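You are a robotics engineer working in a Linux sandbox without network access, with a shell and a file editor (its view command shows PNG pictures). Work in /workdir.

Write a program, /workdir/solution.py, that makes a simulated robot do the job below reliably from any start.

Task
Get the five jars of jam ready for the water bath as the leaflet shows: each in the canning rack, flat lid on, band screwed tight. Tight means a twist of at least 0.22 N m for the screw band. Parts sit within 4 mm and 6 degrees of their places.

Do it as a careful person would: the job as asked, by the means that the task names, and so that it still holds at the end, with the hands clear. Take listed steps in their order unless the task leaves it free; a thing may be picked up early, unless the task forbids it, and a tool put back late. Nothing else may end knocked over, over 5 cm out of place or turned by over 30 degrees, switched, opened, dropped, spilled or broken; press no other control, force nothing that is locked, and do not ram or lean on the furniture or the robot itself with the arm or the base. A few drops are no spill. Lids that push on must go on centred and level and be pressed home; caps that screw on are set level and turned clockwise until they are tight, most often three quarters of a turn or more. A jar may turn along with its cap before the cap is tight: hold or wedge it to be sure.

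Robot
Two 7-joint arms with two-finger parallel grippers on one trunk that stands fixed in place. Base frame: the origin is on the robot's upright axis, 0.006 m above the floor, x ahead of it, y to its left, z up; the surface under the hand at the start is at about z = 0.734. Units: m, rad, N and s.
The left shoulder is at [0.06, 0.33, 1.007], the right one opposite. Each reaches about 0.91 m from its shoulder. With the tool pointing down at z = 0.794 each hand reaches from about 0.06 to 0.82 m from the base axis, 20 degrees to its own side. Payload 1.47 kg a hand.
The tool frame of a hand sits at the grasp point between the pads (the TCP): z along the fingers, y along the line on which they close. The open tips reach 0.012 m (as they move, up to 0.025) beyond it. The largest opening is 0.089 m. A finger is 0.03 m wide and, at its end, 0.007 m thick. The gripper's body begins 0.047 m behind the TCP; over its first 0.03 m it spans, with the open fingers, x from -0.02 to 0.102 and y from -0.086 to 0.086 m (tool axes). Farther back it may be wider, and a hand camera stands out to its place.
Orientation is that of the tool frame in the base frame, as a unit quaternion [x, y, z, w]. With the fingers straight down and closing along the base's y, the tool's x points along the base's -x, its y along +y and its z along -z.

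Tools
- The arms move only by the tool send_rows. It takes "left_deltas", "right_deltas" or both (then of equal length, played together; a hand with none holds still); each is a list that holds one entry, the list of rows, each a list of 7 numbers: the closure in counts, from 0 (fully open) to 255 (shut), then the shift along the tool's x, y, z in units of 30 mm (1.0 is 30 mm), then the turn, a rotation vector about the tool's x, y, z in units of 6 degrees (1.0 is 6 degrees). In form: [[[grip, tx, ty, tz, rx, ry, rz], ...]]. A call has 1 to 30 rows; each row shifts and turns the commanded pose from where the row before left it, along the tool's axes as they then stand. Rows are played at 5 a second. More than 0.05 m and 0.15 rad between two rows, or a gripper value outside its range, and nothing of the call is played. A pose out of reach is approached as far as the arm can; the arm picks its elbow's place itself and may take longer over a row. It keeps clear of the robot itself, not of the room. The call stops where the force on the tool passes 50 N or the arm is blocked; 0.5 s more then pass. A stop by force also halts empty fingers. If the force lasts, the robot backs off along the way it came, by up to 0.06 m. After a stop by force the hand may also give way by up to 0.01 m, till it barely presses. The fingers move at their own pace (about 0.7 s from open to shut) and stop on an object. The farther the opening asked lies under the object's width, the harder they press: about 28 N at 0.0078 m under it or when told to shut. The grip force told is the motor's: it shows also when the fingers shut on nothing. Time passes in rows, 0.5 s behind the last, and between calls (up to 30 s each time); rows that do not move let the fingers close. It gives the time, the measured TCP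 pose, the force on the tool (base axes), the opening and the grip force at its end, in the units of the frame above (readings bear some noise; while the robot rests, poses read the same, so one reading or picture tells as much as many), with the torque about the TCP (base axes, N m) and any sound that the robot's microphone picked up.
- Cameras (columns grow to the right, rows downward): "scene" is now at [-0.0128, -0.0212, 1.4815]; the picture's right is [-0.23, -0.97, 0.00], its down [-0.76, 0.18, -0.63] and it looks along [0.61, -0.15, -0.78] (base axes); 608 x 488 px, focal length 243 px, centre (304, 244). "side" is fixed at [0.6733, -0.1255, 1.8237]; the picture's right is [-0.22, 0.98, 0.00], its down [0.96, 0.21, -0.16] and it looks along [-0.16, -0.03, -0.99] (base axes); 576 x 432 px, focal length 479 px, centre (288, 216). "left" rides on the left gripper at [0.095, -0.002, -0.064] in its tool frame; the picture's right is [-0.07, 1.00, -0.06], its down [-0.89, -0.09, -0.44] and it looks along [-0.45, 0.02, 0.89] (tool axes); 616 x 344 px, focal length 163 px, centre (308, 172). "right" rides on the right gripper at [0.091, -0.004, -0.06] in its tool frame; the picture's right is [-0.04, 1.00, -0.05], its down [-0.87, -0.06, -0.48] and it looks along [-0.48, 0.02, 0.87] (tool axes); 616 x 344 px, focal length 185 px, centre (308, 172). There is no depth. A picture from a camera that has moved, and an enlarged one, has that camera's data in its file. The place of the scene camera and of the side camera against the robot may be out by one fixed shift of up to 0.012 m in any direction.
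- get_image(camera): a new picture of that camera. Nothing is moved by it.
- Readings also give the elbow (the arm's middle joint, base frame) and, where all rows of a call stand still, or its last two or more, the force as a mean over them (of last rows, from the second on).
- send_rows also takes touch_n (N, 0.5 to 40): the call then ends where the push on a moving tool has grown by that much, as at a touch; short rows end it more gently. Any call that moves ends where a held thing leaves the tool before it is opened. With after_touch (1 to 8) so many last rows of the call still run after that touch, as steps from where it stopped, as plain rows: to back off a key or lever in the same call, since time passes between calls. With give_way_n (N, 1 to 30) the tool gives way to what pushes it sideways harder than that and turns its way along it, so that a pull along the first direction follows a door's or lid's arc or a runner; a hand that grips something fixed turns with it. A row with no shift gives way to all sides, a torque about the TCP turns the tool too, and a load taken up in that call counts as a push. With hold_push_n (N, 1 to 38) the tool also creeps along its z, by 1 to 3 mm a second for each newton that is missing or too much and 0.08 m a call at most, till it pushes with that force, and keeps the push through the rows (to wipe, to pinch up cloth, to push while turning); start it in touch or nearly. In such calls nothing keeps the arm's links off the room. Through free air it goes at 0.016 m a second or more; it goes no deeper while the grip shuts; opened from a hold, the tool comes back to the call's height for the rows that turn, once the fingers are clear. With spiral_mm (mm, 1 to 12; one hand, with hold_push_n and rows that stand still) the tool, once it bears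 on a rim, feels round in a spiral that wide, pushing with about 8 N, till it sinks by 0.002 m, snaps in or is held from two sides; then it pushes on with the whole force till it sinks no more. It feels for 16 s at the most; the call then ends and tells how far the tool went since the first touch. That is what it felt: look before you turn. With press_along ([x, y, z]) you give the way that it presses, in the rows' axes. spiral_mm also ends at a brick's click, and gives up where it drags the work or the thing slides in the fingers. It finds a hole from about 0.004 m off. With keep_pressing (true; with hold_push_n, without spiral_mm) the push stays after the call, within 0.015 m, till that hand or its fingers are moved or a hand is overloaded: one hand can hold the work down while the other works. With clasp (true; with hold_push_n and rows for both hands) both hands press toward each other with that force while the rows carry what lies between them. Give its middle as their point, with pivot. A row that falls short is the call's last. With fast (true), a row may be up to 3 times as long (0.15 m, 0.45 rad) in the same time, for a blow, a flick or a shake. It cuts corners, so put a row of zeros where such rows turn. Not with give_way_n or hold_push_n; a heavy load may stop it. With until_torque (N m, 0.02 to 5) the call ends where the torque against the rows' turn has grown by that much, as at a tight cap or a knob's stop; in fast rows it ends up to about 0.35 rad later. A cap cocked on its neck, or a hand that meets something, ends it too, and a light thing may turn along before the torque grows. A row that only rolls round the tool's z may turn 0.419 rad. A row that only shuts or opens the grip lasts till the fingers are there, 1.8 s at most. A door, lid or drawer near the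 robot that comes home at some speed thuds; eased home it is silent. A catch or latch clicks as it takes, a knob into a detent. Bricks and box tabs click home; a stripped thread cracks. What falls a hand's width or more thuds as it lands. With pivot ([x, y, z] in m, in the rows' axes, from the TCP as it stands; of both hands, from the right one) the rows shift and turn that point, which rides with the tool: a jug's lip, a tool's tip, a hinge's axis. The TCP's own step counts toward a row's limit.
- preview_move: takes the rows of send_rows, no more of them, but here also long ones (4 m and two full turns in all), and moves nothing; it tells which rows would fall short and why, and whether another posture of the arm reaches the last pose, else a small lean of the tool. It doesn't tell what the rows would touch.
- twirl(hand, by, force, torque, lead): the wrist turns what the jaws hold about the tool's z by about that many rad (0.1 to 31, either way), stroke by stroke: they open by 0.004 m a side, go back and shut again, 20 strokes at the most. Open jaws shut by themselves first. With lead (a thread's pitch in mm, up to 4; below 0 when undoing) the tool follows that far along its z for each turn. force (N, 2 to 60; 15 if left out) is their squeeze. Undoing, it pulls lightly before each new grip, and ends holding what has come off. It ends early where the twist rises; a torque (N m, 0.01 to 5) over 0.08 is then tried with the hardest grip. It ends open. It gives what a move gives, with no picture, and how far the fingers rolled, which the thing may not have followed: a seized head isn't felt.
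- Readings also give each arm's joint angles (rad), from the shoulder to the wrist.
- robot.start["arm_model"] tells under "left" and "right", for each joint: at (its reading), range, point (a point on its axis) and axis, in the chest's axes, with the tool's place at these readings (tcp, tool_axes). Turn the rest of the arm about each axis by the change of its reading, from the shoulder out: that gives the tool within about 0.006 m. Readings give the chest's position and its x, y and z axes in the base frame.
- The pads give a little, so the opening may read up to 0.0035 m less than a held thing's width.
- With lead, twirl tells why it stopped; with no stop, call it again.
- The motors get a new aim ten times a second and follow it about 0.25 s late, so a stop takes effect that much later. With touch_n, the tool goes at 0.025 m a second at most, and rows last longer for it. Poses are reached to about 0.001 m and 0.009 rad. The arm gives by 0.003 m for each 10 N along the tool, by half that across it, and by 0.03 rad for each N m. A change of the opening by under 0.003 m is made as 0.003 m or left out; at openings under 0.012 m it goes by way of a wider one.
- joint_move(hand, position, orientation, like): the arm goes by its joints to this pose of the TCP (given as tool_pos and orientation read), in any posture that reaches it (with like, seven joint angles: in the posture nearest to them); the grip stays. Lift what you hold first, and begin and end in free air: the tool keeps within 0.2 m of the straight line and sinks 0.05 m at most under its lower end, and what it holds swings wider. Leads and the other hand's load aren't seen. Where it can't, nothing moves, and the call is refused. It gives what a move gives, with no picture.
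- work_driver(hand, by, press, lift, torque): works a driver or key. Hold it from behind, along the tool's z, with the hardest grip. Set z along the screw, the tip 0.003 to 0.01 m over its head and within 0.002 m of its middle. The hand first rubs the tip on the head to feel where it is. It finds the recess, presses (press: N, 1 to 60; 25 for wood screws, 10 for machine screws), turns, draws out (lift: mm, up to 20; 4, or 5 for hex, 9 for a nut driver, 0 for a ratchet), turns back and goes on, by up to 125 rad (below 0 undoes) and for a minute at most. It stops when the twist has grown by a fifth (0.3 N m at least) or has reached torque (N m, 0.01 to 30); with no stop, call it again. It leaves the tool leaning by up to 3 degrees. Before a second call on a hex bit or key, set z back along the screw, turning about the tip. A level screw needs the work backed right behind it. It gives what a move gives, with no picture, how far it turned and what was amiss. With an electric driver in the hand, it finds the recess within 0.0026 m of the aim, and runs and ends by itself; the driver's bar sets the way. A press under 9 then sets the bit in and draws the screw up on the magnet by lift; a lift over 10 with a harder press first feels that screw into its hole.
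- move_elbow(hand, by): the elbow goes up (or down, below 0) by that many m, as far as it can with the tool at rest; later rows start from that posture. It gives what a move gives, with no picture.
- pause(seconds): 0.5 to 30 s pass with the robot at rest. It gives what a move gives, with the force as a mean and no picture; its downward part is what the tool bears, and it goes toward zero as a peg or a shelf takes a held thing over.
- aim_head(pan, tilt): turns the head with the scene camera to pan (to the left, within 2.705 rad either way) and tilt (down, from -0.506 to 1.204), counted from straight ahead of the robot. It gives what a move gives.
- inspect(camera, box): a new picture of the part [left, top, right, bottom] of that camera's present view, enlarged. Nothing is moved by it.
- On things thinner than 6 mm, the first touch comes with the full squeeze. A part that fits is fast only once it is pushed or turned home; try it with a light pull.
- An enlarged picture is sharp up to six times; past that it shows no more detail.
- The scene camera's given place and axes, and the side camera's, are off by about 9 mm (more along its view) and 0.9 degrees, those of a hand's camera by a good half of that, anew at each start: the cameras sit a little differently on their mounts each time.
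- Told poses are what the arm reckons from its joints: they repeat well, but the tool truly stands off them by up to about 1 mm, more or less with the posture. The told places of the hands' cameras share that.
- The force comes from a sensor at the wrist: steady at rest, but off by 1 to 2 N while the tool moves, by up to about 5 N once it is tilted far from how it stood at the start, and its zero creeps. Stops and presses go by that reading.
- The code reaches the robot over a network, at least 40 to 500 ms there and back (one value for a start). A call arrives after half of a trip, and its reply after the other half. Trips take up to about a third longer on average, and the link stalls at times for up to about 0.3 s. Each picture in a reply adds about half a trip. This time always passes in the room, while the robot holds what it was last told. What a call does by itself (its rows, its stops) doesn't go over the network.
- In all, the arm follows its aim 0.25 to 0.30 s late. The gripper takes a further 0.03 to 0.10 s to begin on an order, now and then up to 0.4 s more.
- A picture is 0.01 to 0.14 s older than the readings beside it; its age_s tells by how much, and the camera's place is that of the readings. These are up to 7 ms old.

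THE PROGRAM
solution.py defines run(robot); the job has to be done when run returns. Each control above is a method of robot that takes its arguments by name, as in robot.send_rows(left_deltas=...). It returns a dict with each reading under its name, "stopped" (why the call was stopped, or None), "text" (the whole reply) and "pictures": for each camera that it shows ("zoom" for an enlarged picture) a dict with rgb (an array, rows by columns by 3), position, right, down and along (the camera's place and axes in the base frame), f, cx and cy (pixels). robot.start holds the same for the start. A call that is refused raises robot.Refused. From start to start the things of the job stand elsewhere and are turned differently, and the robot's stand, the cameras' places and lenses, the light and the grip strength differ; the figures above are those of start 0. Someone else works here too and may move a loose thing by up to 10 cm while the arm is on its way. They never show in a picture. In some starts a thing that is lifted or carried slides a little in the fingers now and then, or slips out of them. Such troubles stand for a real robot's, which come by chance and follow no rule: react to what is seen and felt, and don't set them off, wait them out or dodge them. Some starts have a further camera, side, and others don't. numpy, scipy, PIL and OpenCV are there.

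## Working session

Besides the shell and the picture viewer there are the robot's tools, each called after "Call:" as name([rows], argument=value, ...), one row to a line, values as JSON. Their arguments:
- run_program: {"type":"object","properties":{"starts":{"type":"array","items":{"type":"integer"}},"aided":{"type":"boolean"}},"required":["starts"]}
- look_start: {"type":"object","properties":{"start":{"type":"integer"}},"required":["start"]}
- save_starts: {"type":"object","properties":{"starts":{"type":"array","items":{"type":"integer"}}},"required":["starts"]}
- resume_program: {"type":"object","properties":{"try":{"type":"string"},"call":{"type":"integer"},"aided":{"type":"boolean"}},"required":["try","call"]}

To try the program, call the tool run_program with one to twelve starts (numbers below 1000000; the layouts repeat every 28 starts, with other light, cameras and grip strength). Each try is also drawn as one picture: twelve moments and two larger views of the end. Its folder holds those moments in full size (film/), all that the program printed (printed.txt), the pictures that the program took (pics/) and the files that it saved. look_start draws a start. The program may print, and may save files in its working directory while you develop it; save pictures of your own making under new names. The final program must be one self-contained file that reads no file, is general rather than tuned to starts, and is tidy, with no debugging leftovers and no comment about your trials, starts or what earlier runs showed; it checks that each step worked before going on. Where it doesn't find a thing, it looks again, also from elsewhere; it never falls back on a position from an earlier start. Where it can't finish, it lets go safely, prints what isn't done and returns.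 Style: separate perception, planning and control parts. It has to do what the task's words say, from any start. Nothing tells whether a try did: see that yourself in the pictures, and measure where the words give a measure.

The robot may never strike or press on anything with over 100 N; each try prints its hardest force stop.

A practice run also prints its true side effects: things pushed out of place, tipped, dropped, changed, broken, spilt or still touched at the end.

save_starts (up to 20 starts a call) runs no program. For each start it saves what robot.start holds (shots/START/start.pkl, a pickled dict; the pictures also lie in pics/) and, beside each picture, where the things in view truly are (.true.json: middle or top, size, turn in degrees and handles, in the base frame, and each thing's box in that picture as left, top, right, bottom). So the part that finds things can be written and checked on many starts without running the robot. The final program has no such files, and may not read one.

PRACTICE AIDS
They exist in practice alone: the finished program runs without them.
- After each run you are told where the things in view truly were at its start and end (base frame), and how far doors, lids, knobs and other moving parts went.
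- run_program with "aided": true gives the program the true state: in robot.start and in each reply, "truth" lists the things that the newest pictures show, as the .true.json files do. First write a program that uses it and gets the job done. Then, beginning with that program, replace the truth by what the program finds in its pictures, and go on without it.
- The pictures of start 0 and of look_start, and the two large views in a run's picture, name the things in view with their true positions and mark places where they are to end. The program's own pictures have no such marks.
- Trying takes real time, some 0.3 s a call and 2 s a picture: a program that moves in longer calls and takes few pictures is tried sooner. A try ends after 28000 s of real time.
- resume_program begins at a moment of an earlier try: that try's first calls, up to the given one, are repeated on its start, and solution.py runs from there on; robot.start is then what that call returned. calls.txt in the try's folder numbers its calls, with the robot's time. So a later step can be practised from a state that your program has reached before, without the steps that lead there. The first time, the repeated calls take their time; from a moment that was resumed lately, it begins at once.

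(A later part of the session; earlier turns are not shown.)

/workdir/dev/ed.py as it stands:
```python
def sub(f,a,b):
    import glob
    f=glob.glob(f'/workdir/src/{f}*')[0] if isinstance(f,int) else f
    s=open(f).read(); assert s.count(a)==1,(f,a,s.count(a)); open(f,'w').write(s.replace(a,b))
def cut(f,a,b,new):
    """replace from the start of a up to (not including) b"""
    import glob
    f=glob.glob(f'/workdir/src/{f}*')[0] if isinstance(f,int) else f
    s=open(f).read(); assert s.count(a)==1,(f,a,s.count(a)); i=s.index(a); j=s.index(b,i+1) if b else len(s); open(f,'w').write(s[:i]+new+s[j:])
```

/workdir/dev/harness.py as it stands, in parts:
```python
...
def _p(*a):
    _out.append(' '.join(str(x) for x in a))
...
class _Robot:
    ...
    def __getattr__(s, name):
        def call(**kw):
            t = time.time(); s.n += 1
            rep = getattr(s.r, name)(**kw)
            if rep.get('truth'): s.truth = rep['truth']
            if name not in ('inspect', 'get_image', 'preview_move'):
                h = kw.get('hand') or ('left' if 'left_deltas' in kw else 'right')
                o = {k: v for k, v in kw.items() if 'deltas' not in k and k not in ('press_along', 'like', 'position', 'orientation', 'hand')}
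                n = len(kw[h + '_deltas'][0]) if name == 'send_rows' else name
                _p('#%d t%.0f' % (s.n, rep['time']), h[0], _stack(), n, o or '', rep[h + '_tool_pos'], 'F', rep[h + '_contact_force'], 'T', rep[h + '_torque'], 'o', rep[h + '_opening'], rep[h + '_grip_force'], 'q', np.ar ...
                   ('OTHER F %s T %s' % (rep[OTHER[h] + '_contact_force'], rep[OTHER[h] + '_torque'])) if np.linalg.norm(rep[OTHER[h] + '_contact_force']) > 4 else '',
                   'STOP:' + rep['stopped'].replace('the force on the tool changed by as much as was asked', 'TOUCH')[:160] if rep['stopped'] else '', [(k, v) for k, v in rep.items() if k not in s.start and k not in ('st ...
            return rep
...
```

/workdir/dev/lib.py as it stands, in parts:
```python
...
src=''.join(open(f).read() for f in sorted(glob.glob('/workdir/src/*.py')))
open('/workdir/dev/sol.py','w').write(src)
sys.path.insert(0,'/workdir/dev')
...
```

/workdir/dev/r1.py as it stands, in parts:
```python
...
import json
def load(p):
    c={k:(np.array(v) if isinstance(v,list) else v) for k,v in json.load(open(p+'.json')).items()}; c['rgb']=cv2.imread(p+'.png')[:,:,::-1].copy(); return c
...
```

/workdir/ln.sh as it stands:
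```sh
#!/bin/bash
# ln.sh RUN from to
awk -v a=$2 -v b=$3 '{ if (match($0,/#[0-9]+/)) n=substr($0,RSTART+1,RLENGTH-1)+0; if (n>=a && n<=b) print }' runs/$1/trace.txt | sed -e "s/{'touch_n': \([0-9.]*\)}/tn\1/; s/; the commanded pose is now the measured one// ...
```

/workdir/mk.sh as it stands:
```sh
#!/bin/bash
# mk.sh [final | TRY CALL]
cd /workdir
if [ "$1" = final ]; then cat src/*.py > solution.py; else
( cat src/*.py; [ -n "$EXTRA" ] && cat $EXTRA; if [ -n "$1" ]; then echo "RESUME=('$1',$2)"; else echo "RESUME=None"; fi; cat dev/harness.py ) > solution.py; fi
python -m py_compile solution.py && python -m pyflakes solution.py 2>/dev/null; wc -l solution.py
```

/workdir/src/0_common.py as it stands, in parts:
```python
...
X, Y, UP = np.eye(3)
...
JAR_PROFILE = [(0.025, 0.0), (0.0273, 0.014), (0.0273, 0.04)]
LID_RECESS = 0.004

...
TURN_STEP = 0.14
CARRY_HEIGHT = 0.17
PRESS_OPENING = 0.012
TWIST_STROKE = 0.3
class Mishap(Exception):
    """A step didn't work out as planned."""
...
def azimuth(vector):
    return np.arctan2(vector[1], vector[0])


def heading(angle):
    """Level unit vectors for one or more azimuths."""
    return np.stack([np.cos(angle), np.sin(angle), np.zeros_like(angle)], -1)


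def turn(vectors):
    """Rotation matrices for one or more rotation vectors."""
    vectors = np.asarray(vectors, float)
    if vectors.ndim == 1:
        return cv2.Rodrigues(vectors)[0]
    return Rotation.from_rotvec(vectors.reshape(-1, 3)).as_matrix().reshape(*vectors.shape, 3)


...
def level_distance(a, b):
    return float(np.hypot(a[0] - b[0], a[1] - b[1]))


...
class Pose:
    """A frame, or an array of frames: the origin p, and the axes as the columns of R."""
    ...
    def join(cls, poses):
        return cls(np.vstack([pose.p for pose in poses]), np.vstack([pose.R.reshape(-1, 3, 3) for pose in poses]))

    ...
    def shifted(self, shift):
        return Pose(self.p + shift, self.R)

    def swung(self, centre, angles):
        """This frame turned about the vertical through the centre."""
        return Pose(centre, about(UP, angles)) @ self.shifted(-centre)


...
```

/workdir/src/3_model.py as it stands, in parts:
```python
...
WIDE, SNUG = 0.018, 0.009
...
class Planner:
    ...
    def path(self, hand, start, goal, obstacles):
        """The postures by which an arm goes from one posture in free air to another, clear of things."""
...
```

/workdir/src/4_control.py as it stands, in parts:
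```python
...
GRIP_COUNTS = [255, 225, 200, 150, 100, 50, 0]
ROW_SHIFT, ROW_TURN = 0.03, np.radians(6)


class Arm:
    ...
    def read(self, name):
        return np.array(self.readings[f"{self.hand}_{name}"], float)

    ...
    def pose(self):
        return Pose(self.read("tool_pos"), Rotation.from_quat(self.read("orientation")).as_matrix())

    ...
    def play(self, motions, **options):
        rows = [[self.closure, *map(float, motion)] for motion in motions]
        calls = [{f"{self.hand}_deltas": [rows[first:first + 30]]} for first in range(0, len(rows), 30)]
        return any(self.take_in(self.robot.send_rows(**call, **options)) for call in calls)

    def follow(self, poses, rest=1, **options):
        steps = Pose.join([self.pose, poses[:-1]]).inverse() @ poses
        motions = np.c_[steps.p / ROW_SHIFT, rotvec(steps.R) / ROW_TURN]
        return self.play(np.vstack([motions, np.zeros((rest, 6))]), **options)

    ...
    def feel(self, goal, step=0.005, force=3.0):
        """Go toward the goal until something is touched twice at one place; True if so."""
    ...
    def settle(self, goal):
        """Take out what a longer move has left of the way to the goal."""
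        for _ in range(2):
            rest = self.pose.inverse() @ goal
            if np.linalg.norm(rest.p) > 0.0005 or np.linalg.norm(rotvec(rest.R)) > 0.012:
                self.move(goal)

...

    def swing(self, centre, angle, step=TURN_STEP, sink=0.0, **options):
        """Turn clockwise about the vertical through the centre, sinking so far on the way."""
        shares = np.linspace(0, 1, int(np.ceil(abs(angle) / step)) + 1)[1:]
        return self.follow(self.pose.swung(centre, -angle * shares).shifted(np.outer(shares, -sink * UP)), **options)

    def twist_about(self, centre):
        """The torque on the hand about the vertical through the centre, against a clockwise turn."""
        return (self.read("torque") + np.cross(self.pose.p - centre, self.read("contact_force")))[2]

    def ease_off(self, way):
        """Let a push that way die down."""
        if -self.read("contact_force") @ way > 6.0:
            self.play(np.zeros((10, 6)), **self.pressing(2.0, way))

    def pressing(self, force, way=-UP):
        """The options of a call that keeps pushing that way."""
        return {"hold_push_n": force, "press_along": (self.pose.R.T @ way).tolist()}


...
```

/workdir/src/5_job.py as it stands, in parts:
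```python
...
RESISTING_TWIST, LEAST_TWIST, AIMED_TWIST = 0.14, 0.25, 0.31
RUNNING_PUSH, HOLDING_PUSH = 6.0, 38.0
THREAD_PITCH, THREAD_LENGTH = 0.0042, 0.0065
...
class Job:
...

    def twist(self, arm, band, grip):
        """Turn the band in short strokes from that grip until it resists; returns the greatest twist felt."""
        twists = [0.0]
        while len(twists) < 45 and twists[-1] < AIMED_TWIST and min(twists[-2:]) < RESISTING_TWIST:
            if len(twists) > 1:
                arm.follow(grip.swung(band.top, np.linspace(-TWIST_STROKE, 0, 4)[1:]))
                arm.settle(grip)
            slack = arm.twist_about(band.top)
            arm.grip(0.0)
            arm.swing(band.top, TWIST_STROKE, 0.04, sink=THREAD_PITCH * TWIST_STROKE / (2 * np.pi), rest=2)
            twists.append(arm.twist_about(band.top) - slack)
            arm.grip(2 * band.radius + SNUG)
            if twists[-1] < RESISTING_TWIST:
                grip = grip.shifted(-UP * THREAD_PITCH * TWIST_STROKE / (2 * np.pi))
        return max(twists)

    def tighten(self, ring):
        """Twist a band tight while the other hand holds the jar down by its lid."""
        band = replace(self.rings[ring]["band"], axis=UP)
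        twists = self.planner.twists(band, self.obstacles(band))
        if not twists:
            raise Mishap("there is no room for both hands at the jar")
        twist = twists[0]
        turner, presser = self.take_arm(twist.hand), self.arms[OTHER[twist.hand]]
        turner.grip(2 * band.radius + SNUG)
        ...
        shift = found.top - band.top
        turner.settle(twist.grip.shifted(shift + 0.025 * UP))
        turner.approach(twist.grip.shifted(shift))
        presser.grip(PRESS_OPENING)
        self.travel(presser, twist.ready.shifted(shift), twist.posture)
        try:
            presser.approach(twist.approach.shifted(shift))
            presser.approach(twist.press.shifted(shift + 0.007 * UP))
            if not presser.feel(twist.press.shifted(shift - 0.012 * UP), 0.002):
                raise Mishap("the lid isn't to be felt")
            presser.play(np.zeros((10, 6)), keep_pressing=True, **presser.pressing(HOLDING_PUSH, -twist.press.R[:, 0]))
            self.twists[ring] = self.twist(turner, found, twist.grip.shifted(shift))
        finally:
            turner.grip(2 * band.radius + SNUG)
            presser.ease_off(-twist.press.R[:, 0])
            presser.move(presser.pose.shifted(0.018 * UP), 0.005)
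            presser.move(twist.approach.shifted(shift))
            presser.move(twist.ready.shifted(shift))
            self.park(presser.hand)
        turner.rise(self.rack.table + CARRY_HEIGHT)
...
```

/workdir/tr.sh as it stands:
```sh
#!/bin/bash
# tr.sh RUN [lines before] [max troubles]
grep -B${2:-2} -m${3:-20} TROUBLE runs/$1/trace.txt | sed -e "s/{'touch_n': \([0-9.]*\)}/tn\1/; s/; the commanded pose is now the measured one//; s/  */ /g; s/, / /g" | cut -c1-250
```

Call:
run_program(starts=[3,4,5], aided=true)

```text
start 3: the program ran to its end; ended at 495 s after 276 calls; force stops 1, the hardest at 76 N; side effects: none; picture: runs/016_start3/film.png
truly, at the start (base frame, m): canning rack middle [0.623, -0.067, 0.765], turned -96.0 degrees; canning jar middle [0.526, 0.189, 0.778], turned -126.0 degrees; flat lid middle [0.693, -0.304, 0.76], turned -126.0 degrees; canning jar middle [0.736, 0.195, 0.776], turned -110.0 degrees; flat lid middle [0.676, -0.4, 0.76], turned -133.0 degrees; canning jar middle [0.6, 0.23, 0.778], turned -17.0 degrees; flat lid middle [0.607, -0.295, 0.76], turned 94.0 degrees; canning jar middle [0.397, 0.183, 0.771], turned -71.0 degrees; flat lid middle [0.585, -0.373, 0.76], turned -134.0 degrees; canning jar middle [0.517, 0.118, 0.778], turned 63.0 degrees; flat lid middle [0.517, -0.273, 0.76], turned -83.0 degrees; screw band middle [0.466, 0.415, 0.746], turned -129.0 degrees; screw band middle [0.421, 0.313, 0.746], turned -165.0 degrees; screw band middle [0.577, 0.338, 0.754], turned -126.0 degrees; screw band middle [0.423, -0.352, 0.746], turned 141.0 degrees; screw band middle [0.457, -0.159, 0.746], turned -15.0 degrees
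truly, at the end (base frame, m): canning rack middle [0.623, -0.067, 0.765], turned -96.0 degrees; canning jar middle [0.526, 0.189, 0.778], turned -126.0 degrees; flat lid middle [0.693, -0.304, 0.76], turned -126.0 degrees; canning jar middle [0.736, 0.195, 0.776], turned -110.0 degrees; flat lid middle [0.676, -0.4, 0.76], turned -133.0 degrees; canning jar middle [0.6, 0.23, 0.778], turned -17.0 degrees; flat lid middle [0.639, -0.135, 0.809], turned 1.0 degrees; canning jar middle [0.563, -0.102, 0.777], turned -173.0 degrees; flat lid middle [0.563, -0.101, 0.809], turned -174.0 degrees; canning jar middle [0.639, -0.135, 0.777], turned -64.0 degrees; flat lid middle [0.517, -0.273, 0.76], turned -83.0 degrees; screw band middle [0.466, 0.415, 0.746], turned -129.0 degrees; screw band middle [0.421, 0.313, 0.746], turned -165.0 degrees; screw band middle [0.577, 0.338, 0.754], turned -126.0 degrees; screw band middle [0.639, -0.135, 0.805], turned 160.0 degrees; screw band middle [0.563, -0.102, 0.805], turned -16.0 degrees
Trouble: stopped in row 4 (left hand): the force on the tool passed its limit at 76 N (the readings are from after the stop); the commanded pose is now the measured one
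Trouble: stopped in row 10 (left hand): the arm was blocked (hand on something outside); the commanded pose is now the measured one
Not done: ring 1 lacks its jar, lid, band.
Not done: ring 2 lacks its jar, lid, band.
Not done: ring 3 lacks its jar, lid, band.
Ring 4: band twisted with 0.00 N m.
Ring 5: band twisted with 0.00 N m.
calls 276 real 518

start 4: the program ran to its end; ended at 566 s after 343 calls; force stops 0; side effects: none; picture: runs/016_start4/film.png
truly, at the start (base frame, m): canning rack middle [0.547, -0.2, 0.764], turned -85.0 degrees; canning jar middle [0.664, 0.177, 0.778], turned -30.0 degrees; flat lid middle [0.594, -0.391, 0.76], turned -135.0 degrees; canning jar middle [0.394, -0.086, 0.769], turned -59.0 degrees; flat lid middle [0.577, -0.485, 0.76], turned 85.0 degrees; canning jar middle [0.533, 0.13, 0.778], turned 179.0 degrees; flat lid middle [0.508, -0.373, 0.76], turned 90.0 degrees; canning jar middle [0.413, 0.024, 0.778], turned -112.0 degrees; flat lid middle [0.483, -0.462, 0.76], turned -88.0 degrees; canning jar middle [0.61, 0.348, 0.769], turned 89.0 degrees; flat lid middle [0.407, -0.354, 0.76], turned 43.0 degrees; screw band middle [0.63, 0.087, 0.754], turned -57.0 degrees; screw band middle [0.428, 0.262, 0.754], turned -9.0 degrees; screw band middle [0.397, 0.137, 0.754], turned 14.0 degrees; screw band middle [0.355, -0.493, 0.754], turned 50.0 degrees; screw band middle [0.356, -0.226, 0.746], turned -171.0 degrees
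truly, at the end (base frame, m): canning rack middle [0.55, -0.198, 0.764], turned -85.0 degrees; canning jar middle [0.664, 0.177, 0.778], turned -30.0 degrees; flat lid middle [0.594, -0.391, 0.76], turned -135.0 degrees; canning jar middle [0.619, -0.191, 0.776], turned -112.0 degrees; flat lid middle [0.577, -0.485, 0.76], turned 85.0 degrees; canning jar middle [0.533, 0.13, 0.778], turned 179.0 degrees; flat lid middle [0.498, -0.244, 0.806], turned 35.0 degrees; canning jar middle [0.498, -0.244, 0.776], turned 149.0 degrees; flat lid middle [0.619, -0.191, 0.806], turned -86.0 degrees; canning jar middle [0.61, 0.348, 0.769], turned 89.0 degrees; flat lid middle [0.407, -0.354, 0.76], turned 43.0 degrees; screw band middle [0.63, 0.087, 0.754], turned -57.0 degrees; screw band middle [0.428, 0.262, 0.754], turned -9.0 degrees; screw band middle [0.498, -0.244, 0.802], turned -29.0 degrees; screw band middle [0.355, -0.493, 0.754], turned 50.0 degrees; screw band middle [0.619, -0.191, 0.802], turned -110.0 degrees
Trouble: stopped in row 10 (left hand): the arm was blocked (hand on something outside); the commanded pose is now the measured one
Ring 1: band twisted with 0.00 N m.
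Not done: ring 2 lacks its jar, lid, band.
Not done: ring 3 lacks its jar, lid, band.
Ring 4: band twisted with 0.30 N m.
Not done: ring 5 lacks its jar, lid, band.
calls 343 real 752

start 5: the program ran to its end; ended at 711 s after 434 calls; force stops 0; side effects: none; picture: runs/016_start5/film.png
truly, at the start (base frame, m): canning rack middle [0.576, -0.107, 0.773], turned -103.0 degrees; canning jar middle [0.676, 0.09, 0.788], turned 98.0 degrees; flat lid middle [0.609, -0.316, 0.767], turned -115.0 degrees; canning jar middle [0.418, -0.055, 0.78], turned 93.0 degrees; flat lid middle [0.597, -0.402, 0.767], turned -98.0 degrees; canning jar middle [0.552, 0.189, 0.788], turned -110.0 degrees; flat lid middle [0.514, -0.307, 0.767], turned 92.0 degrees; canning jar middle [0.565, 0.098, 0.788], turned -93.0 degrees; flat lid middle [0.501, -0.4, 0.767], turned 67.0 degrees; canning jar middle [0.43, 0.106, 0.788], turned -89.0 degrees; flat lid middle [0.417, -0.309, 0.767], turned 55.0 degrees; screw band middle [0.511, 0.303, 0.76], turned 71.0 degrees; screw band middle [0.677, 0.321, 0.758], turned 20.0 degrees; screw band middle [0.456, 0.196, 0.76], turned -3.0 degrees; screw band middle [0.53, -0.541, 0.758], turned -150.0 degrees; screw band middle [0.342, -0.298, 0.753], turned 174.0 degrees
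truly, at the end (base frame, m): canning rack middle [0.58, -0.109, 0.773], turned -103.0 degrees; canning jar middle [0.509, -0.14, 0.787], turned -30.0 degrees; flat lid middle [0.609, -0.316, 0.767], turned -115.0 degrees; canning jar middle [0.418, -0.055, 0.78], turned 93.0 degrees; flat lid middle [0.527, -0.052, 0.822], turned 176.0 degrees; canning jar middle [0.528, -0.051, 0.787], turned 111.0 degrees; flat lid middle [0.514, -0.307, 0.767], turned 92.0 degrees; canning jar middle [0.565, 0.098, 0.788], turned -93.0 degrees; flat lid middle [0.501, -0.4, 0.767], turned 67.0 degrees; canning jar middle [0.43, 0.106, 0.788], turned -89.0 degrees; flat lid middle [0.509, -0.139, 0.822], turned -33.0 degrees; screw band middle [0.528, -0.051, 0.818], turned 60.0 degrees; screw band middle [0.677, 0.321, 0.758], turned 20.0 degrees; screw band middle [0.509, -0.14, 0.818], turned 64.0 degrees; screw band middle [0.53, -0.541, 0.758], turned -150.0 degrees; screw band middle [0.342, -0.298, 0.753], turned 174.0 degrees
Trouble: the band isn't where it should be
Not done: ring 1 lacks its jar, lid, band.
Not done: ring 2 lacks its jar, lid, band.
Ring 3: band twisted with 0.30 N m.
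Ring 4: band twisted with 0.30 N m.
Not done: ring 5 lacks its jar, lid, band.
calls 434 real 1055
```

```bash
cd /workdir; grep -h REL runs/016_start*/trace.txt; ./tr.sh 016_start3 6 | cut -c1-330; ./tr.sh 016_start4 6 ; ./tr.sh 016_start5 2; grep -m8 joint_move runs/016_start5/trace.txt | cut -c1-200
```

```text
   REL start [-13.0, -177.0, -172.0] rel 201.0 lid 5.0
   REL start [-4.0, 51.0, 166.0] rel 170.0 lid 115.0
   REL open 0.012 way 1 lim 0.20 stop True rest -0.03 [-5.0, 51.0, 165.0] rel 170.0 lid 114.0
   REL open 0.012 way 1 lim 0.24 stop True rest -0.02 [-6.0, 51.0, 165.0] rel 171.0 lid 114.0
   REL open 0.012 way 1 lim 0.28 stop True rest -0.01 [-13.0, 50.0, 164.0] rel 177.0 lid 114.0
   REL open 0.012 way 1 lim 0.32 stop True rest -0.09 [-13.0, 50.0, 164.0] rel 177.0 lid 114.0
   REL open 0.012 way 1 lim 0.36 stop True rest 0.03 [-16.0, 48.0, 162.0] rel 178.0 lid 114.0
   REL open 0.012 way 1 lim 0.40 stop False rest 0.28 [-30.0, 34.0, 149.0] rel 179.0 lid 115.0
   REL open 0.012 way -1 lim 0.15 stop True rest 0.21 [-30.0, 34.0, 149.0] rel 179.0 lid 115.0
   REL open 0.012 way -1 lim 0.20 stop True rest 0.15 [-30.0, 34.0, 149.0] rel 179.0 lid 115.0
   REL open 0.012 way -1 lim 0.24 stop True rest 0.14 [-30.0, 34.0, 149.0] rel 179.0 lid 115.0
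   REL open 0.012 way -1 lim 0.28 stop True rest 0.16 [-31.0, 34.0, 148.0] rel 179.0 lid 114.0
   REL open 0.012 way -1 lim 0.32 stop True rest 0.05 [-30.0, 34.0, 149.0] rel 179.0 lid 115.0
   REL start [57.0, -161.0, 134.0] rel 77.0 lid 295.0
   REL open 0.012 way 1 lim 0.20 stop True rest -0.24 [57.0, -160.0, 134.0] rel 77.0 lid 294.0
   REL open 0.012 way 1 lim 0.24 stop True rest -0.11 [56.0, -161.0, 133.0] rel 77.0 lid 294.0
   REL open 0.012 way 1 lim 0.28 stop True rest -0.02 [55.0, -161.0, 133.0] rel 78.0 lid 294.0
   REL open 0.012 way 1 lim 0.32 stop False rest 0.29 [50.0, -164.0, 130.0] rel 80.0 lid 294.0
   REL open 0.012 way 1 lim 0.36 stop True rest -0.02 [47.0, -167.0, 127.0] rel 80.0 lid 294.0
   REL open 0.012 way 1 lim 0.40 stop False rest 0.34 [30.0, 176.0, 111.0] rel 81.0 lid 295.0
   REL open 0.012 way -1 lim 0.15 stop True rest 0.15 [30.0, 176.0, 111.0] rel 81.0 lid 295.0
   REL open 0.012 way -1 lim 0.20 stop True rest 0.26 [29.0, 175.0, 110.0] rel 81.0 lid 295.0
   REL open 0.012 way -1 lim 0.24 stop True rest 0.27 [29.0, 175.0, 109.0] rel 80.0 lid 294.0
   REL open 0.012 way -1 lim 0.28 stop False rest -0.14 [45.0, 175.0, 110.0] rel 65.0 lid 295.0
   REL open 0.012 way -1 lim 0.32 stop False rest -0.11 [59.0, 175.0, 110.0] rel 51.0 lid 295.0
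   REL start [49.0, -34.0, -31.0] rel 280.0 lid 3.0
   REL open 0.019 way 1 lim 0.20 stop True rest -0.09 [49.0, -34.0, -32.0] rel 279.0 lid 2.0
   REL open 0.019 way 1 lim 0.24 stop True rest -0.12 [49.0, -35.0, -32.0] rel 279.0 lid 3.0
   REL open 0.019 way 1 lim 0.28 stop True rest -0.03 [46.0, -35.0, -32.0] rel 282.0 lid 3.0
   REL open 0.019 way 1 lim 0.32 stop True rest -0.06 [44.0, -35.0, -32.0] rel 284.0 lid 3.0
   REL open 0.019 way 1 lim 0.36 stop True rest -0.25 [44.0, -35.0, -32.0] rel 284.0 lid 3.0
   REL open 0.019 way 1 lim 0.40 stop True rest -0.09 [43.0, -35.0, -32.0] rel 285.0 lid 3.0
   REL open 0.019 way -1 lim 0.15 stop True rest 0.03 [44.0, -34.0, -31.0] rel 285.0 lid 3.0
   REL open 0.019 way -1 lim 0.20 stop True rest 0.09 [45.0, -34.0, -31.0] rel 284.0 lid 3.0
   REL open 0.019 way -1 lim 0.24 stop True rest 0.07 [46.0, -33.0, -30.0] rel 284.0 lid 3.0
   REL open 0.019 way -1 lim 0.28 stop True rest 0.12 [47.0, -33.0, -30.0] rel 283.0 lid 3.0
   REL open 0.019 way -1 lim 0.32 stop False rest -0.02 [64.0, -33.0, -30.0] rel 266.0 lid 3.0
#251 t438 r tighten 15 {'pivot': [-0.004253210200345636 0.0020368540005369917 0.011571363127532042] 'until_torque': 0.2} [0.5602 -0.1113 0.8209] F [-0.6 1.6 2.7] T [0.05 0.11 -0.02] o 0.0552 27.8 q [0.2 0.4 0.1 2.1 0.6 0.5 1.6] STOP:stopped in row 4 
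#252 t440 r tighten>grip 1 [0.561 -0.1125 0.8195] F [-0.3 0.7 0.1] T [-0.07 -0.04 -0.02] o 0.0633 0.0 q [0.2 0.4 0.1 2.1 0.6 0.5 1.6] [('stops so far' '1 the hardest at 76 N')]
#253 t441 l tighten>move 5 [0.5723 -0.087 0.8532] F [0.0 -0.2 0.2] T [0.04 -0.01 0.0] o 0.012 0.0 q [ 0.2 0.9 0.2 1.4 1.2 1.2 -2.3] [('stops so far' '1 the hardest at 76 N')]
#254 t443 l tighten>move 3 [0.5795 -0.0511 0.8527] F [0.0 -0.3 0.3] T [0.05 -0.01 0.01] o 0.012 0.1 q [ 0.2 0.8 0.2 1.5 1.1 1.3 -2.2] [('stops so far' '1 the hardest at 76 N')]
#255 t445 l tighten>move 6 [0.5999 0.0056 0.9126] F [-0.2 -0.3 0.2] T [0.03 -0.01 0.03] o 0.012 0.0 q [ 0.1 0.7 0.2 1.4 1. 1.4 -2.2] [('stops so far' '1 the hardest at 76 N')]
#256 t448 l tighten>park>travel>go joint_move [0.33 0.3799 1.1197] F [0.0 -0.5 -0.5] T [0.07 0.01 0.02] o 0.012 0.1 q [-0.2 -0.7 -0. 2.2 -0. 1.6 -0.7] [('stops so far' '1 the hardest at 76 N')]
!! TROUBLE #256 stopped in row 4 (left hand): the force on the tool passed its limit at 76 N (the readings are from after the stop)
--
#269 t478 l tighten>feel 8 tn3.0 [0.6393 -0.1191 0.8349] F [-0.3 0.0 1.2] T [0.01 -0.01 0.05] o 0.012 0.1 q [ 0.3 0.9 0.2 1.4 1.4 0.9 -2.2] STOP:stopped in row 3 (left hand): TOUCH; the commanded pose now lies on the row's line as far along as the to
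#270 t481 l tighten 10 {'keep_pressing': True 'hold_push_n': 38.0} [0.6406 -0.1172 0.8334] F [-0.9 0.3 3.2] T [0.0 0.04 0.02] o 0.012 0.2 q [ 0.3 1. 0.2 1.4 1.4 0.9 -2.3] STOP:stopped in row 10 (left hand): the arm was blocked (hand on something outs
#271 t483 l tighten>move 5 [0.6406 -0.1169 0.8499] F [0.0 -0.2 0.0] T [-0.01 0.0 0.01] o 0.012 0.1 q [ 0.3 0.9 0.2 1.4 1.4 0.9 -2.2] [('stops so far' '2 the hardest at 76 N')]
#272 t484 l tighten>move 3 [0.6382 -0.0798 0.8526] F [-0.3 -0.2 0.5] T [0.07 -0.02 0.06] o 0.012 0.0 q [ 0.2 0.8 0.2 1.5 1.4 0.9 -2.2] [('stops so far' '2 the hardest at 76 N')]
#273 t486 l tighten>move 6 [0.6383 -0.0192 0.9127] F [-0.3 -0.1 0.1] T [0.01 -0.01 0.06] o 0.012 0.0 q [ 0.1 0.7 0.2 1.6 1.3 1. -2.1] [('stops so far' '2 the hardest at 76 N')]
#274 t489 l tighten>park>travel>go joint_move [0.3296 0.3805 1.1197] F [-0.2 -0.1 -0.1] T [0.02 -0.01 0.01] o 0.012 0.3 q [-0.2 -0.7 0. 2.2 0. 1.6 -0.7] [('stops so far' '2 the hardest at 76 N')]
!! TROUBLE #274 stopped in row 10 (left hand): the arm was blocked (hand on something outside)
#244 t411 l tighten>feel 8 tn3.0 [0.6155 -0.1764 0.832] F [0.7 -0.5 0.4] T [-0.09 0.0 -0.06] o 0.012 0.0 q [ 0.4 0.9 0.2 1.4 1.4 0.8 -2.2] STOP:stopped in row 3 (left hand): TOUCH; the commanded pose now lies on the row's line as far along as the too
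#245 t414 l tighten 10 {'keep_pressing': True 'hold_push_n': 38.0} [0.6161 -0.1744 0.8306] F [-0.6 -0.2 2.6] T [-0.08 0.02 -0.03] o 0.0125 0.2 q [ 0.4 1. 0.3 1.4 1.5 0.8 -2.3] STOP:stopped in row 10 (left hand): the arm was blocked (hand on something
#246 t416 l tighten>move 5 [0.6159 -0.1741 0.8472] F [-0.2 -0.3 -0.6] T [-0.07 -0.04 0.01] o 0.012 0.0 q [ 0.4 0.9 0.3 1.4 1.5 0.8 -2.2] [('stops so far' 1)]
#247 t417 l tighten>move 3 [0.6158 -0.1358 0.8492] F [0.0 -0.5 -0.5] T [-0.03 -0.03 0.0] o 0.012 0.0 q [ 0.3 0.8 0.2 1.5 1.4 0.8 -2.2] [('stops so far' 1)]
#248 t419 l tighten>move 6 [0.6148 -0.0762 0.9092] F [0.1 -0.1 -0.7] T [-0.09 -0.03 -0.01] o 0.012 0.1 q [ 0.2 0.7 0.2 1.6 1.4 0.9 -2.1] [('stops so far' 1)]
#249 t422 l tighten>park>travel>go joint_move [0.3295 0.3803 1.12] F [0.0 -0.5 -0.2] T [0.05 -0.02 -0.01] o 0.012 0.1 q [-0.2 -0.7 -0. 2.2 -0. 1.6 -0.7] [('stops so far' 1)]
!! TROUBLE #249 stopped in row 10 (left hand): the arm was blocked (hand on something outside)
#199 t335 l pick>approach>feel 22 tn4.0 [0.4559 0.1952 0.8069] F [-0.2 -0.6 0.9] T [0.06 -0.02 0.0] o 0.0784 0.0 q [ 0.3 0.1 0. 2.4 -0. 0.6 1. ] 
 #200 fit pick>check band [445.1 178.8 767.1] moved [-11. -16.5 0.2] tilt 0.3 score 0.08 None | ERR [-104.9 -27.3 -1. ] tilt 0 yaw -3 jar -89.0
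!! TROUBLE #200 the band isn't where it should be
#1 t3 l calibrate>park>travel>go joint_move  [0.3296, 0.3803, 1.12] F [0.1, -0.4, 0.2] T [0.05, 0.01, -0.01] o 0.089 0.1 q [-0.2 -0.7 -0.   2.2 -0.   1.6 -0.7]   
#2 t6 r calibrate>park>travel>go joint_move  [0.3298, -0.3798, 1.12] F [0.2, 0.1, -0.5] T [-0.01, 0.02, -0.01] o 0.089 0.0 q [-0.2 -0.7 -0.   2.2 -0.   1.6 -0.7]   
#6 t12 l calibrate>travel>go joint_move  [0.5768, -0.1218, 0.9071] F [0.4, -0.2, 0.3] T [0.03, 0.07, 0.0] o 0.089 0.0 q [ 0.7  0.9 -0.   0.9  0.   1.3  2.2]   
#8 t15 l calibrate>travel>go joint_move  [0.5281, -0.1556, 0.9071] F [-0.2, -0.7, 0.1] T [0.08, 0.0, 0.04] o 0.089 0.1 q [ 1.   0.8 -0.1  1.1 -0.5  1.3  1.7]   
#10 t18 l calibrate>travel>go joint_move  [0.5312, -0.1313, 0.906] F [0.3, 0.0, 0.2] T [0.0, 0.07, 0.0] o 0.089 0.1 q [ 0.8  0.5 -0.   1.7 -0.2  0.7  0.8]   
#11 t20 l calibrate>travel>go joint_move  [0.5196, -0.0426, 0.9067] F [0.2, -0.1, -0.3] T [0.01, 0.01, 0.02] o 0.089 0.1 q [ 0.7  0.2  0.   2.3  0.  -0.  -0. ]   
#13 t22 l calibrate>travel>go joint_move  [0.6079, -0.0392, 0.9055] F [0.2, -0.5, -0.5] T [0.04, 0.03, -0.01] o 0.089 0.0 q [ 0.5  0.5  0.1  1.7  0.2  0.7 -0.8]   
#14 t24 l calibrate>travel>go joint_move  [0.6316, -0.0284, 0.9069] F [0.1, -0.2, -0.4] T [0.01, 0.04, -0.02] o 0.089 0.0 q [ 0.3  0.8  0.1  1.1  0.4  1.3 -1.7]   
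```

```bash
cd /workdir && ./ln.sh 016_start3 243 252 420; grep -h "keep_pressing" runs/01[56]_start*/trace.txt | sed -e "s/  */ /g; s/, / /g; s/{[^}]*}//" | cut -c1-170; grep -h "blocked (hand" runs/016_start4/trace.txt | head -1 | cut -c200-600; ./ln.sh 016_start5 282 296 400 | grep -E "until_torque" | sed -e "s/{[^}]*}//"
```

```text
#243 t424 l tighten>approach>feel 17 tn4.0 [0.5801 -0.0492 0.8527] F [0.1 -0.2 0.3] T [0.04 -0.01 0.0] o 0.0129 0.0 q [ 0.2 0.8 0.2 1.5 1.1 1.3 -2.2] 
#244 t427 l tighten>approach>feel 9 tn4.0 [0.5658 -0.0885 0.8387] F [0.0 -0.1 0.2] T [0.04 0.0 0.0] o 0.0129 0.2 q [ 0.2 0.9 0.2 1.5 1.2 1.2 -2.2] 
#245 t428 l tighten>feel 10 tn3.0 [0.5661 -0.0886 0.8348] F [0.1 -0.4 1.1] T [0.05 -0.02 0.0] o 0.0129 0.1 q [ 0.2 0.9 0.2 1.5 1.2 1.2 -2.2] STOP:stopped in row 5 (left hand): TOUCH; the commanded pose now lies on the row's line as far along as the tool got 
#246 t430 l tighten>feel 8 tn3.0 [0.5661 -0.0886 0.8348] F [-0.1 -0.2 1.4] T [0.06 -0.03 0.02] o 0.0129 0.1 q [ 0.2 0.9 0.2 1.5 1.2 1.2 -2.2] STOP:stopped in row 3 (left hand): TOUCH; the commanded pose now lies on the row's line as far along as the tool got 
#247 t433 l tighten 10 {'keep_pressing': True 'hold_push_n': 38.0} [0.5724 -0.0861 0.8332] F [-4.6 -2.4 39.3] T [-0.62 0.44 -0.02] o 0.006 0.4 q [ 0.2 0.9 0.2 1.4 1.2 1.2 -2.3] 
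 REL start [-13.0 -177.0 -172.0] rel 201.0 lid 5.0
#249 t435 r tighten>move 2 [0.5587 -0.1115 0.8198] F [-0.1 0.7 0.0] T [-0.07 -0.01 0.0] o 0.0637 0.1 q [0.2 0.4 0.1 2.1 0.6 0.6 1.6] OTHER F [-3.4 -3.6 38.4] T [-0.63 0.41 0.03] 
#250 t437 r tighten>grip 1 [0.5607 -0.112 0.8206] F [4.7 0.0 0.0] T [-0.05 0.0 -0.08] o 0.0552 27.5 q [0.2 0.4 0.1 2.1 0.6 0.6 1.6] OTHER F [-4.3 -2.6 39.1] T [-0.63 0.42 0.0] 
#251 t438 r tighten 15 {'pivot': [-0.004253210200345636 0.0020368540005369917 0.011571363127532042] 'until_torque': 0.2} [0.5602 -0.1113 0.8209] F [-0.6 1.6 2.7] T [0.05 0.11 -0.02] o 0.0552 27.8 q [0.2 0.4 0.1 2.1 0.6 0.5 1.6] STOP:stopped in row 4 (left hand): the force on the tool passed its limit at 76 N (the readings are from after the stop) [('stops so far' '1 the hardest at 76 N')]
#252 t440 r tighten>grip 1 [0.561 -0.1125 0.8195] F [-0.3 0.7 0.1] T [-0.07 -0.04 -0.02] o 0.0633 0.0 q [0.2 0.4 0.1 2.1 0.6 0.5 1.6] [('stops so far' '1 the hardest at 76 N')]
#559 t1071 l tighten 10  [0.5366 0.0955 0.8408] F [-9.1 -3.0 39.7] T [-0.96 0.51 -0.09] o 0.013 3.1 q [ 0.1 0.6 -0. 1.9 1.2 1.3 -2.5] [('left_still pressing with' 38) ('h
#618 t1261 l tighten 10  [0.6936 -0.0639 0.8329] F [-4.9 -6.7 37.8] T [-0.77 0.22 0.01] o 0.0124 0.3 q [-0.1 1.2 0.8 1.2 0.8 0.8 -2. ] [('left_still pressing with' 38)]
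#646 t1321 l tighten 10  [0.6507 0.0083 0.833] F [-4.9 -3.6 40.3] T [-0.79 0.11 0.03] o 0.0124 1.2 q [-0.3 0.9 0.7 1.7 1.2 0.7 -2.3] [('left_still pressing with' 38)]
#675 t1389 l tighten 10  [0.5766 -0.0063 0.8334] F [-7.1 -2.1 40.5] T [-0.67 0.43 -0.04] o 0.0129 2.9 q [-0.3 0.9 0.7 1.7 0.9 0.9 -2.3] [('left_still pressing with' 38)]
#728 t1504 l tighten 10  [0.6345 -0.1227 0.8349] F [-1.2 -11.1 36.7] T [-0.76 0.15 0.05] o 0.0124 0.2 q [-0.1 1.1 0.9 1.5 0.7 0.5 -1.9] [('left_still pressing with' 38) (
#247 t433 l tighten 10  [0.5724 -0.0861 0.8332] F [-4.6 -2.4 39.3] T [-0.62 0.44 -0.02] o 0.006 0.4 q [ 0.2 0.9 0.2 1.4 1.2 1.2 -2.3] [('left_still pressing with' 38)]
#270 t481 l tighten 10  [0.6406 -0.1172 0.8334] F [-0.9 0.3 3.2] T [0.0 0.04 0.02] o 0.012 0.2 q [ 0.3 1. 0.2 1.4 1.4 0.9 -2.3] STOP:stopped in row 10 (left hand): the ar
#245 t414 l tighten 10  [0.6161 -0.1744 0.8306] F [-0.6 -0.2 2.6] T [-0.08 0.02 -0.03] o 0.0125 0.2 q [ 0.4 1. 0.3 1.4 1.5 0.8 -2.3] STOP:stopped in row 10 (left hand): t
#263 t454 l tighten 10  [0.5037 -0.2263 0.8304] F [-7.6 -3.0 38.2] T [-0.66 0.58 -0.06] o 0.0127 1.2 q [ 0.5 1. 0.2 1.4 1.3 1. -2.2] [('left_still pressing with' 38) ('st
#260 t458 l tighten 10  [0.5342 -0.0322 0.847] F [-10.0 -1.6 39.0] T [-0.63 0.69 -0.2] o 0.0131 3.0 q [ 0.1 0.7 0.2 1.7 1.2 1.3 -2.4] [('left_still pressing with' 38)]
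#353 t606 r tighten 10  [0.5087 -0.1565 0.8471] F [-7.1 5.5 39.0] T [0.8 0.41 0.04] o 0.0205 3.3 q [-0.3 0.4 0.2 2.2 1.2 1.2 -2.6] [('right_still pressing with' 38)]
ped in row 10 (left hand): the arm was blocked (hand on something outside); the commanded pose is now the measured one [('stops so far', 1)]
#284 t491 r tighten 15  [0.5242 -0.056 0.8326] F [2.9 -0.1 1.6] T [-0.08 0.04 0.22] o 0.0605 25.9 q [0.4 0.3 0.1 2.2 0.6 0.3 2. ] OTHER F [-6.9 -1.0 38.6] T [-0.61 0.6 -0.25] 
#289 t498 r tighten 15  [0.5268 -0.0568 0.8332] F [-0.7 -0.1 0.5] T [-0.04 -0.01 -0.07] o 0.0608 27.3 q [0.3 0.3 0.1 2.2 0.6 0.5 1.8] OTHER F [-6.1 -0.5 38.7] T [-0.65 0.6 -0.26] STOP:stopped in row 4 (right hand): the torque grew by the amount asked 
#296 t511 r tighten 15  [0.5241 -0.0564 0.8336] F [3.1 -0.9 0.4] T [0.06 0.04 0.24] o 0.0605 27.3 q [0.4 0.3 0.1 2.2 0.6 0.3 2. ] OTHER F [-5.0 0.0 38.6] T [-0.61 0.56 -0.24] 
```

```bash
cd /workdir && cat > /tmp/e.py <<'E'
import sys; sys.path.insert(0,'/workdir/dev')
from ed import *
cut(4,'    def twist_about','    def ease_off','''    def load(self, point):
        """The force on the hand, and its moment about the point."""
        force = self.read("contact_force")
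        return np.array([force, self.read("torque") + np.cross(self.pose.p - point, force)])

    def bear_down(self, point, force, unloaded):
        """Build up a straight push on the point with the edges of both fingertips, and keep it."""
        attitude, along = self.pose.R, heading(azimuth(self.pose.R[:, 2]))
        for share in (0.2, 0.4, 0.6, 0.8, 0.95, 1.0, 1.0):
            push, moment = self.load(point) - unloaded
            attitude = turn(along * (moment @ along) * WRIST_GIVE) @ attitude
            goal = Pose(self.pose.p + push * [1, 1, 0] * ARM_GIVE, attitude)
            self.follow(goal[None], rest=3, keep_pressing=True, **self.pressing(share * force, -attitude[:, 0]))

''')
sub(4,'''ROW_SHIFT, ROW_TURN = 0.03, np.radians(6)
''','''ROW_SHIFT, ROW_TURN = 0.03, np.radians(6)
ARM_GIVE, WRIST_GIVE = 0.0003, 0.05
''')
sub(5,'''            if not presser.feel(twist.press.shifted(shift - 0.012 * UP), 0.002):
                raise Mishap("the lid isn't to be felt")
            presser.play(np.zeros((10, 6)), keep_pressing=True, **presser.pressing(HOLDING_PUSH, -twist.press.R[:, 0]))
''','''            presser.settle(twist.press.shifted(shift + 0.007 * UP))
            unloaded = presser.load(found.top)
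            if not presser.feel(twist.press.shifted(shift - 0.012 * UP), 0.002):
                raise Mishap("the lid isn't to be felt")
            presser.bear_down(found.top, HOLDING_PUSH, unloaded)
''')
sub(5,'RUNNING_PUSH, HOLDING_PUSH = 6.0, 38.0','RUNNING_PUSH, HOLDING_PUSH = 6.0, 34.0')
sub(0,'PRESS_OPENING = 0.012','PRESS_OPENING = 0.018')
sub(0,'LID_RECESS = 0.004','LID_RECESS = 0.0015')
cut(5,'    def twist(self','    def tighten','''    def twist(self, arm, band, grip):
        """Turn the band in short strokes from that grip until it resists; returns the greatest twist felt."""
        twists, step = [], TWIST_STROKE / 3
        for _ in range(40):
            arm.settle(grip)
            unloaded = arm.load(band.top)
            arm.grip(0.0)
            for _ in range(3):
                arm.swing(band.top, step, 0.025, rest=0)
                twists.append((arm.load(band.top) - unloaded)[1, 2])
            arm.grip(2 * band.radius + SNUG)
            if max(twists) >= AIMED_TWIST or sum(twist > RESISTING_TWIST for twist in twists) >= 4:
                break
            if max(twists) < RESISTING_TWIST:
                grip = grip.shifted(-UP * THREAD_PITCH * TWIST_STROKE / (2 * np.pi))
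        return max(twists)

''')
cut(4,'    def swing(self','    def load','''    def swing(self, centre, angle, step=TURN_STEP, **options):
        """Turn about the vertical through the centre, clockwise if the angle is above 0."""
        angles = np.linspace(0, -angle, int(np.ceil(abs(angle) / step)) + 1)[1:]
        return self.follow(self.pose.swung(centre, angles), **options)

''')
sub('/workdir/dev/harness.py',"""'o', rep[h + '_opening']""","""'R', np.degrees(np.arcsin(Rotation.from_quat(rep[h + '_orientation']).as_matrix()[2, :2])), 'o', rep[h + '_opening']""")
sub('/workdir/dev/harness.py',"""('press_along', 'like',""","""('press_along', 'pivot', 'keep_pressing', 'like',""")
E
python /tmp/e.py && cat > dev/x_torque.py <<'E'

COUNT_DO = 2
def _open_rings(self, kind, _o=Job.open_rings):
    return _o(self, kind) if sum(kind in r for r in self.rings) < COUNT_DO else []
Job.open_rings = _open_rings
def _rel(self, arm, band, tag):
    rep = arm.robot.inspect(camera=arm.hand, box=[150, 60, 470, 340])
    o = []
    for k in ('screw band', 'flat lid', 'canning jar'):
        ts = [t for t in rep['truth'] if t['name'] == k]
        o.append(min(ts, key=lambda t: level_distance(t['centre'], band.top))['yaw'] if ts else np.nan)
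    _p('   REL', tag, o, 'rel', (o[2] - o[0]) % 360, 'lid', (o[2] - o[1]) % 360)
def _twist(self, arm, band, grip):
    _rel(self, arm, band, 'start')
    for way, n in [(1, 3), (1, 3), (-1, 12), (-1, 3), (1, 3)]:
        start = grip if way > 0 else grip.swung(band.top, -TWIST_STROKE)
        arm.settle(start)
        slack = arm.load(band.top)
        arm.grip(0.0)
        tw = [(arm.load(band.top) - slack)[1, 2]]
        for i in range(n):
            arm.swing(band.top, way * (0.1 if n == 3 else 0.0125), 0.025, rest=0)
            tw.append((arm.load(band.top) - slack)[1, 2])
        arm.grip(2 * band.radius + SNUG)
        _rel(self, arm, band, 'way %d %s' % (way, ' '.join('%.2f' % t for t in tw)))
    return 0.3
Job.twist = _twist
E
grep POINT runs/016_start3/trace.txt | tail -2; EXTRA=dev/x_torque.py ./mk.sh 016_start3 $(grep "POINT.*tighten" runs/016_start3/trace.txt | head -1 | cut -d' ' -f3)
```

```text
== POINT 233 tighten (3,) real 426
== POINT 258 tighten (4,) real 478
1683 solution.py
```

Call:
resume_program(try="016_start3", call=233, aided=true)

```text
start 3: the program ran to its end; ended at 638 s after 146 calls; force stops 0; side effects: none; picture: runs/017_start3/film.png
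truly, at the start (base frame, m): canning rack middle [0.623, -0.067, 0.765], turned -96.0 degrees; canning jar middle [0.526, 0.189, 0.778], turned -126.0 degrees; flat lid middle [0.693, -0.304, 0.76], turned -126.0 degrees; canning jar middle [0.736, 0.195, 0.776], turned -110.0 degrees; flat lid middle [0.676, -0.4, 0.76], turned -133.0 degrees; canning jar middle [0.6, 0.23, 0.778], turned -17.0 degrees; flat lid middle [0.607, -0.295, 0.76], turned 94.0 degrees; canning jar middle [0.397, 0.183, 0.771], turned -71.0 degrees; flat lid middle [0.585, -0.373, 0.76], turned -134.0 degrees; canning jar middle [0.517, 0.118, 0.778], turned 63.0 degrees; flat lid middle [0.517, -0.273, 0.76], turned -83.0 degrees; screw band middle [0.466, 0.415, 0.746], turned -129.0 degrees; screw band middle [0.421, 0.313, 0.746], turned -165.0 degrees; screw band middle [0.577, 0.338, 0.754], turned -126.0 degrees; screw band middle [0.423, -0.352, 0.746], turned 141.0 degrees; screw band middle [0.457, -0.159, 0.746], turned -15.0 degrees
truly, at the end (base frame, m): canning rack middle [0.623, -0.066, 0.765], turned -96.0 degrees; canning jar middle [0.526, 0.189, 0.778], turned -126.0 degrees; flat lid middle [0.693, -0.304, 0.76], turned -126.0 degrees; canning jar middle [0.736, 0.195, 0.776], turned -110.0 degrees; flat lid middle [0.676, -0.4, 0.76], turned -133.0 degrees; canning jar middle [0.6, 0.23, 0.778], turned -17.0 degrees; flat lid middle [0.636, -0.138, 0.809], turned -14.0 degrees; canning jar middle [0.561, -0.103, 0.777], turned 162.0 degrees; flat lid middle [0.561, -0.103, 0.809], turned 158.0 degrees; canning jar middle [0.637, -0.137, 0.777], turned -91.0 degrees; flat lid middle [0.517, -0.273, 0.76], turned -83.0 degrees; screw band middle [0.466, 0.415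, 0.746], turned -129.0 degrees; screw band middle [0.421, 0.313, 0.746], turned -165.0 degrees; screw band middle [0.577, 0.338, 0.754], turned -126.0 degrees; screw band middle [0.637, -0.137, 0.805], turned 146.0 degrees; screw band middle [0.561, -0.103, 0.805], turned -39.0 degrees
Trouble: stopped in row 7 (left hand): the held thing left the tool; the commanded pose is now the measured one
Not done: ring 1 lacks its jar, lid, band.
Not done: ring 2 lacks its jar, lid, band.
Not done: ring 3 lacks its jar, lid, band.
Ring 4: band twisted with 0.30 N m.
Ring 5: band twisted with 0.30 N m.
calls 379 real 377
```

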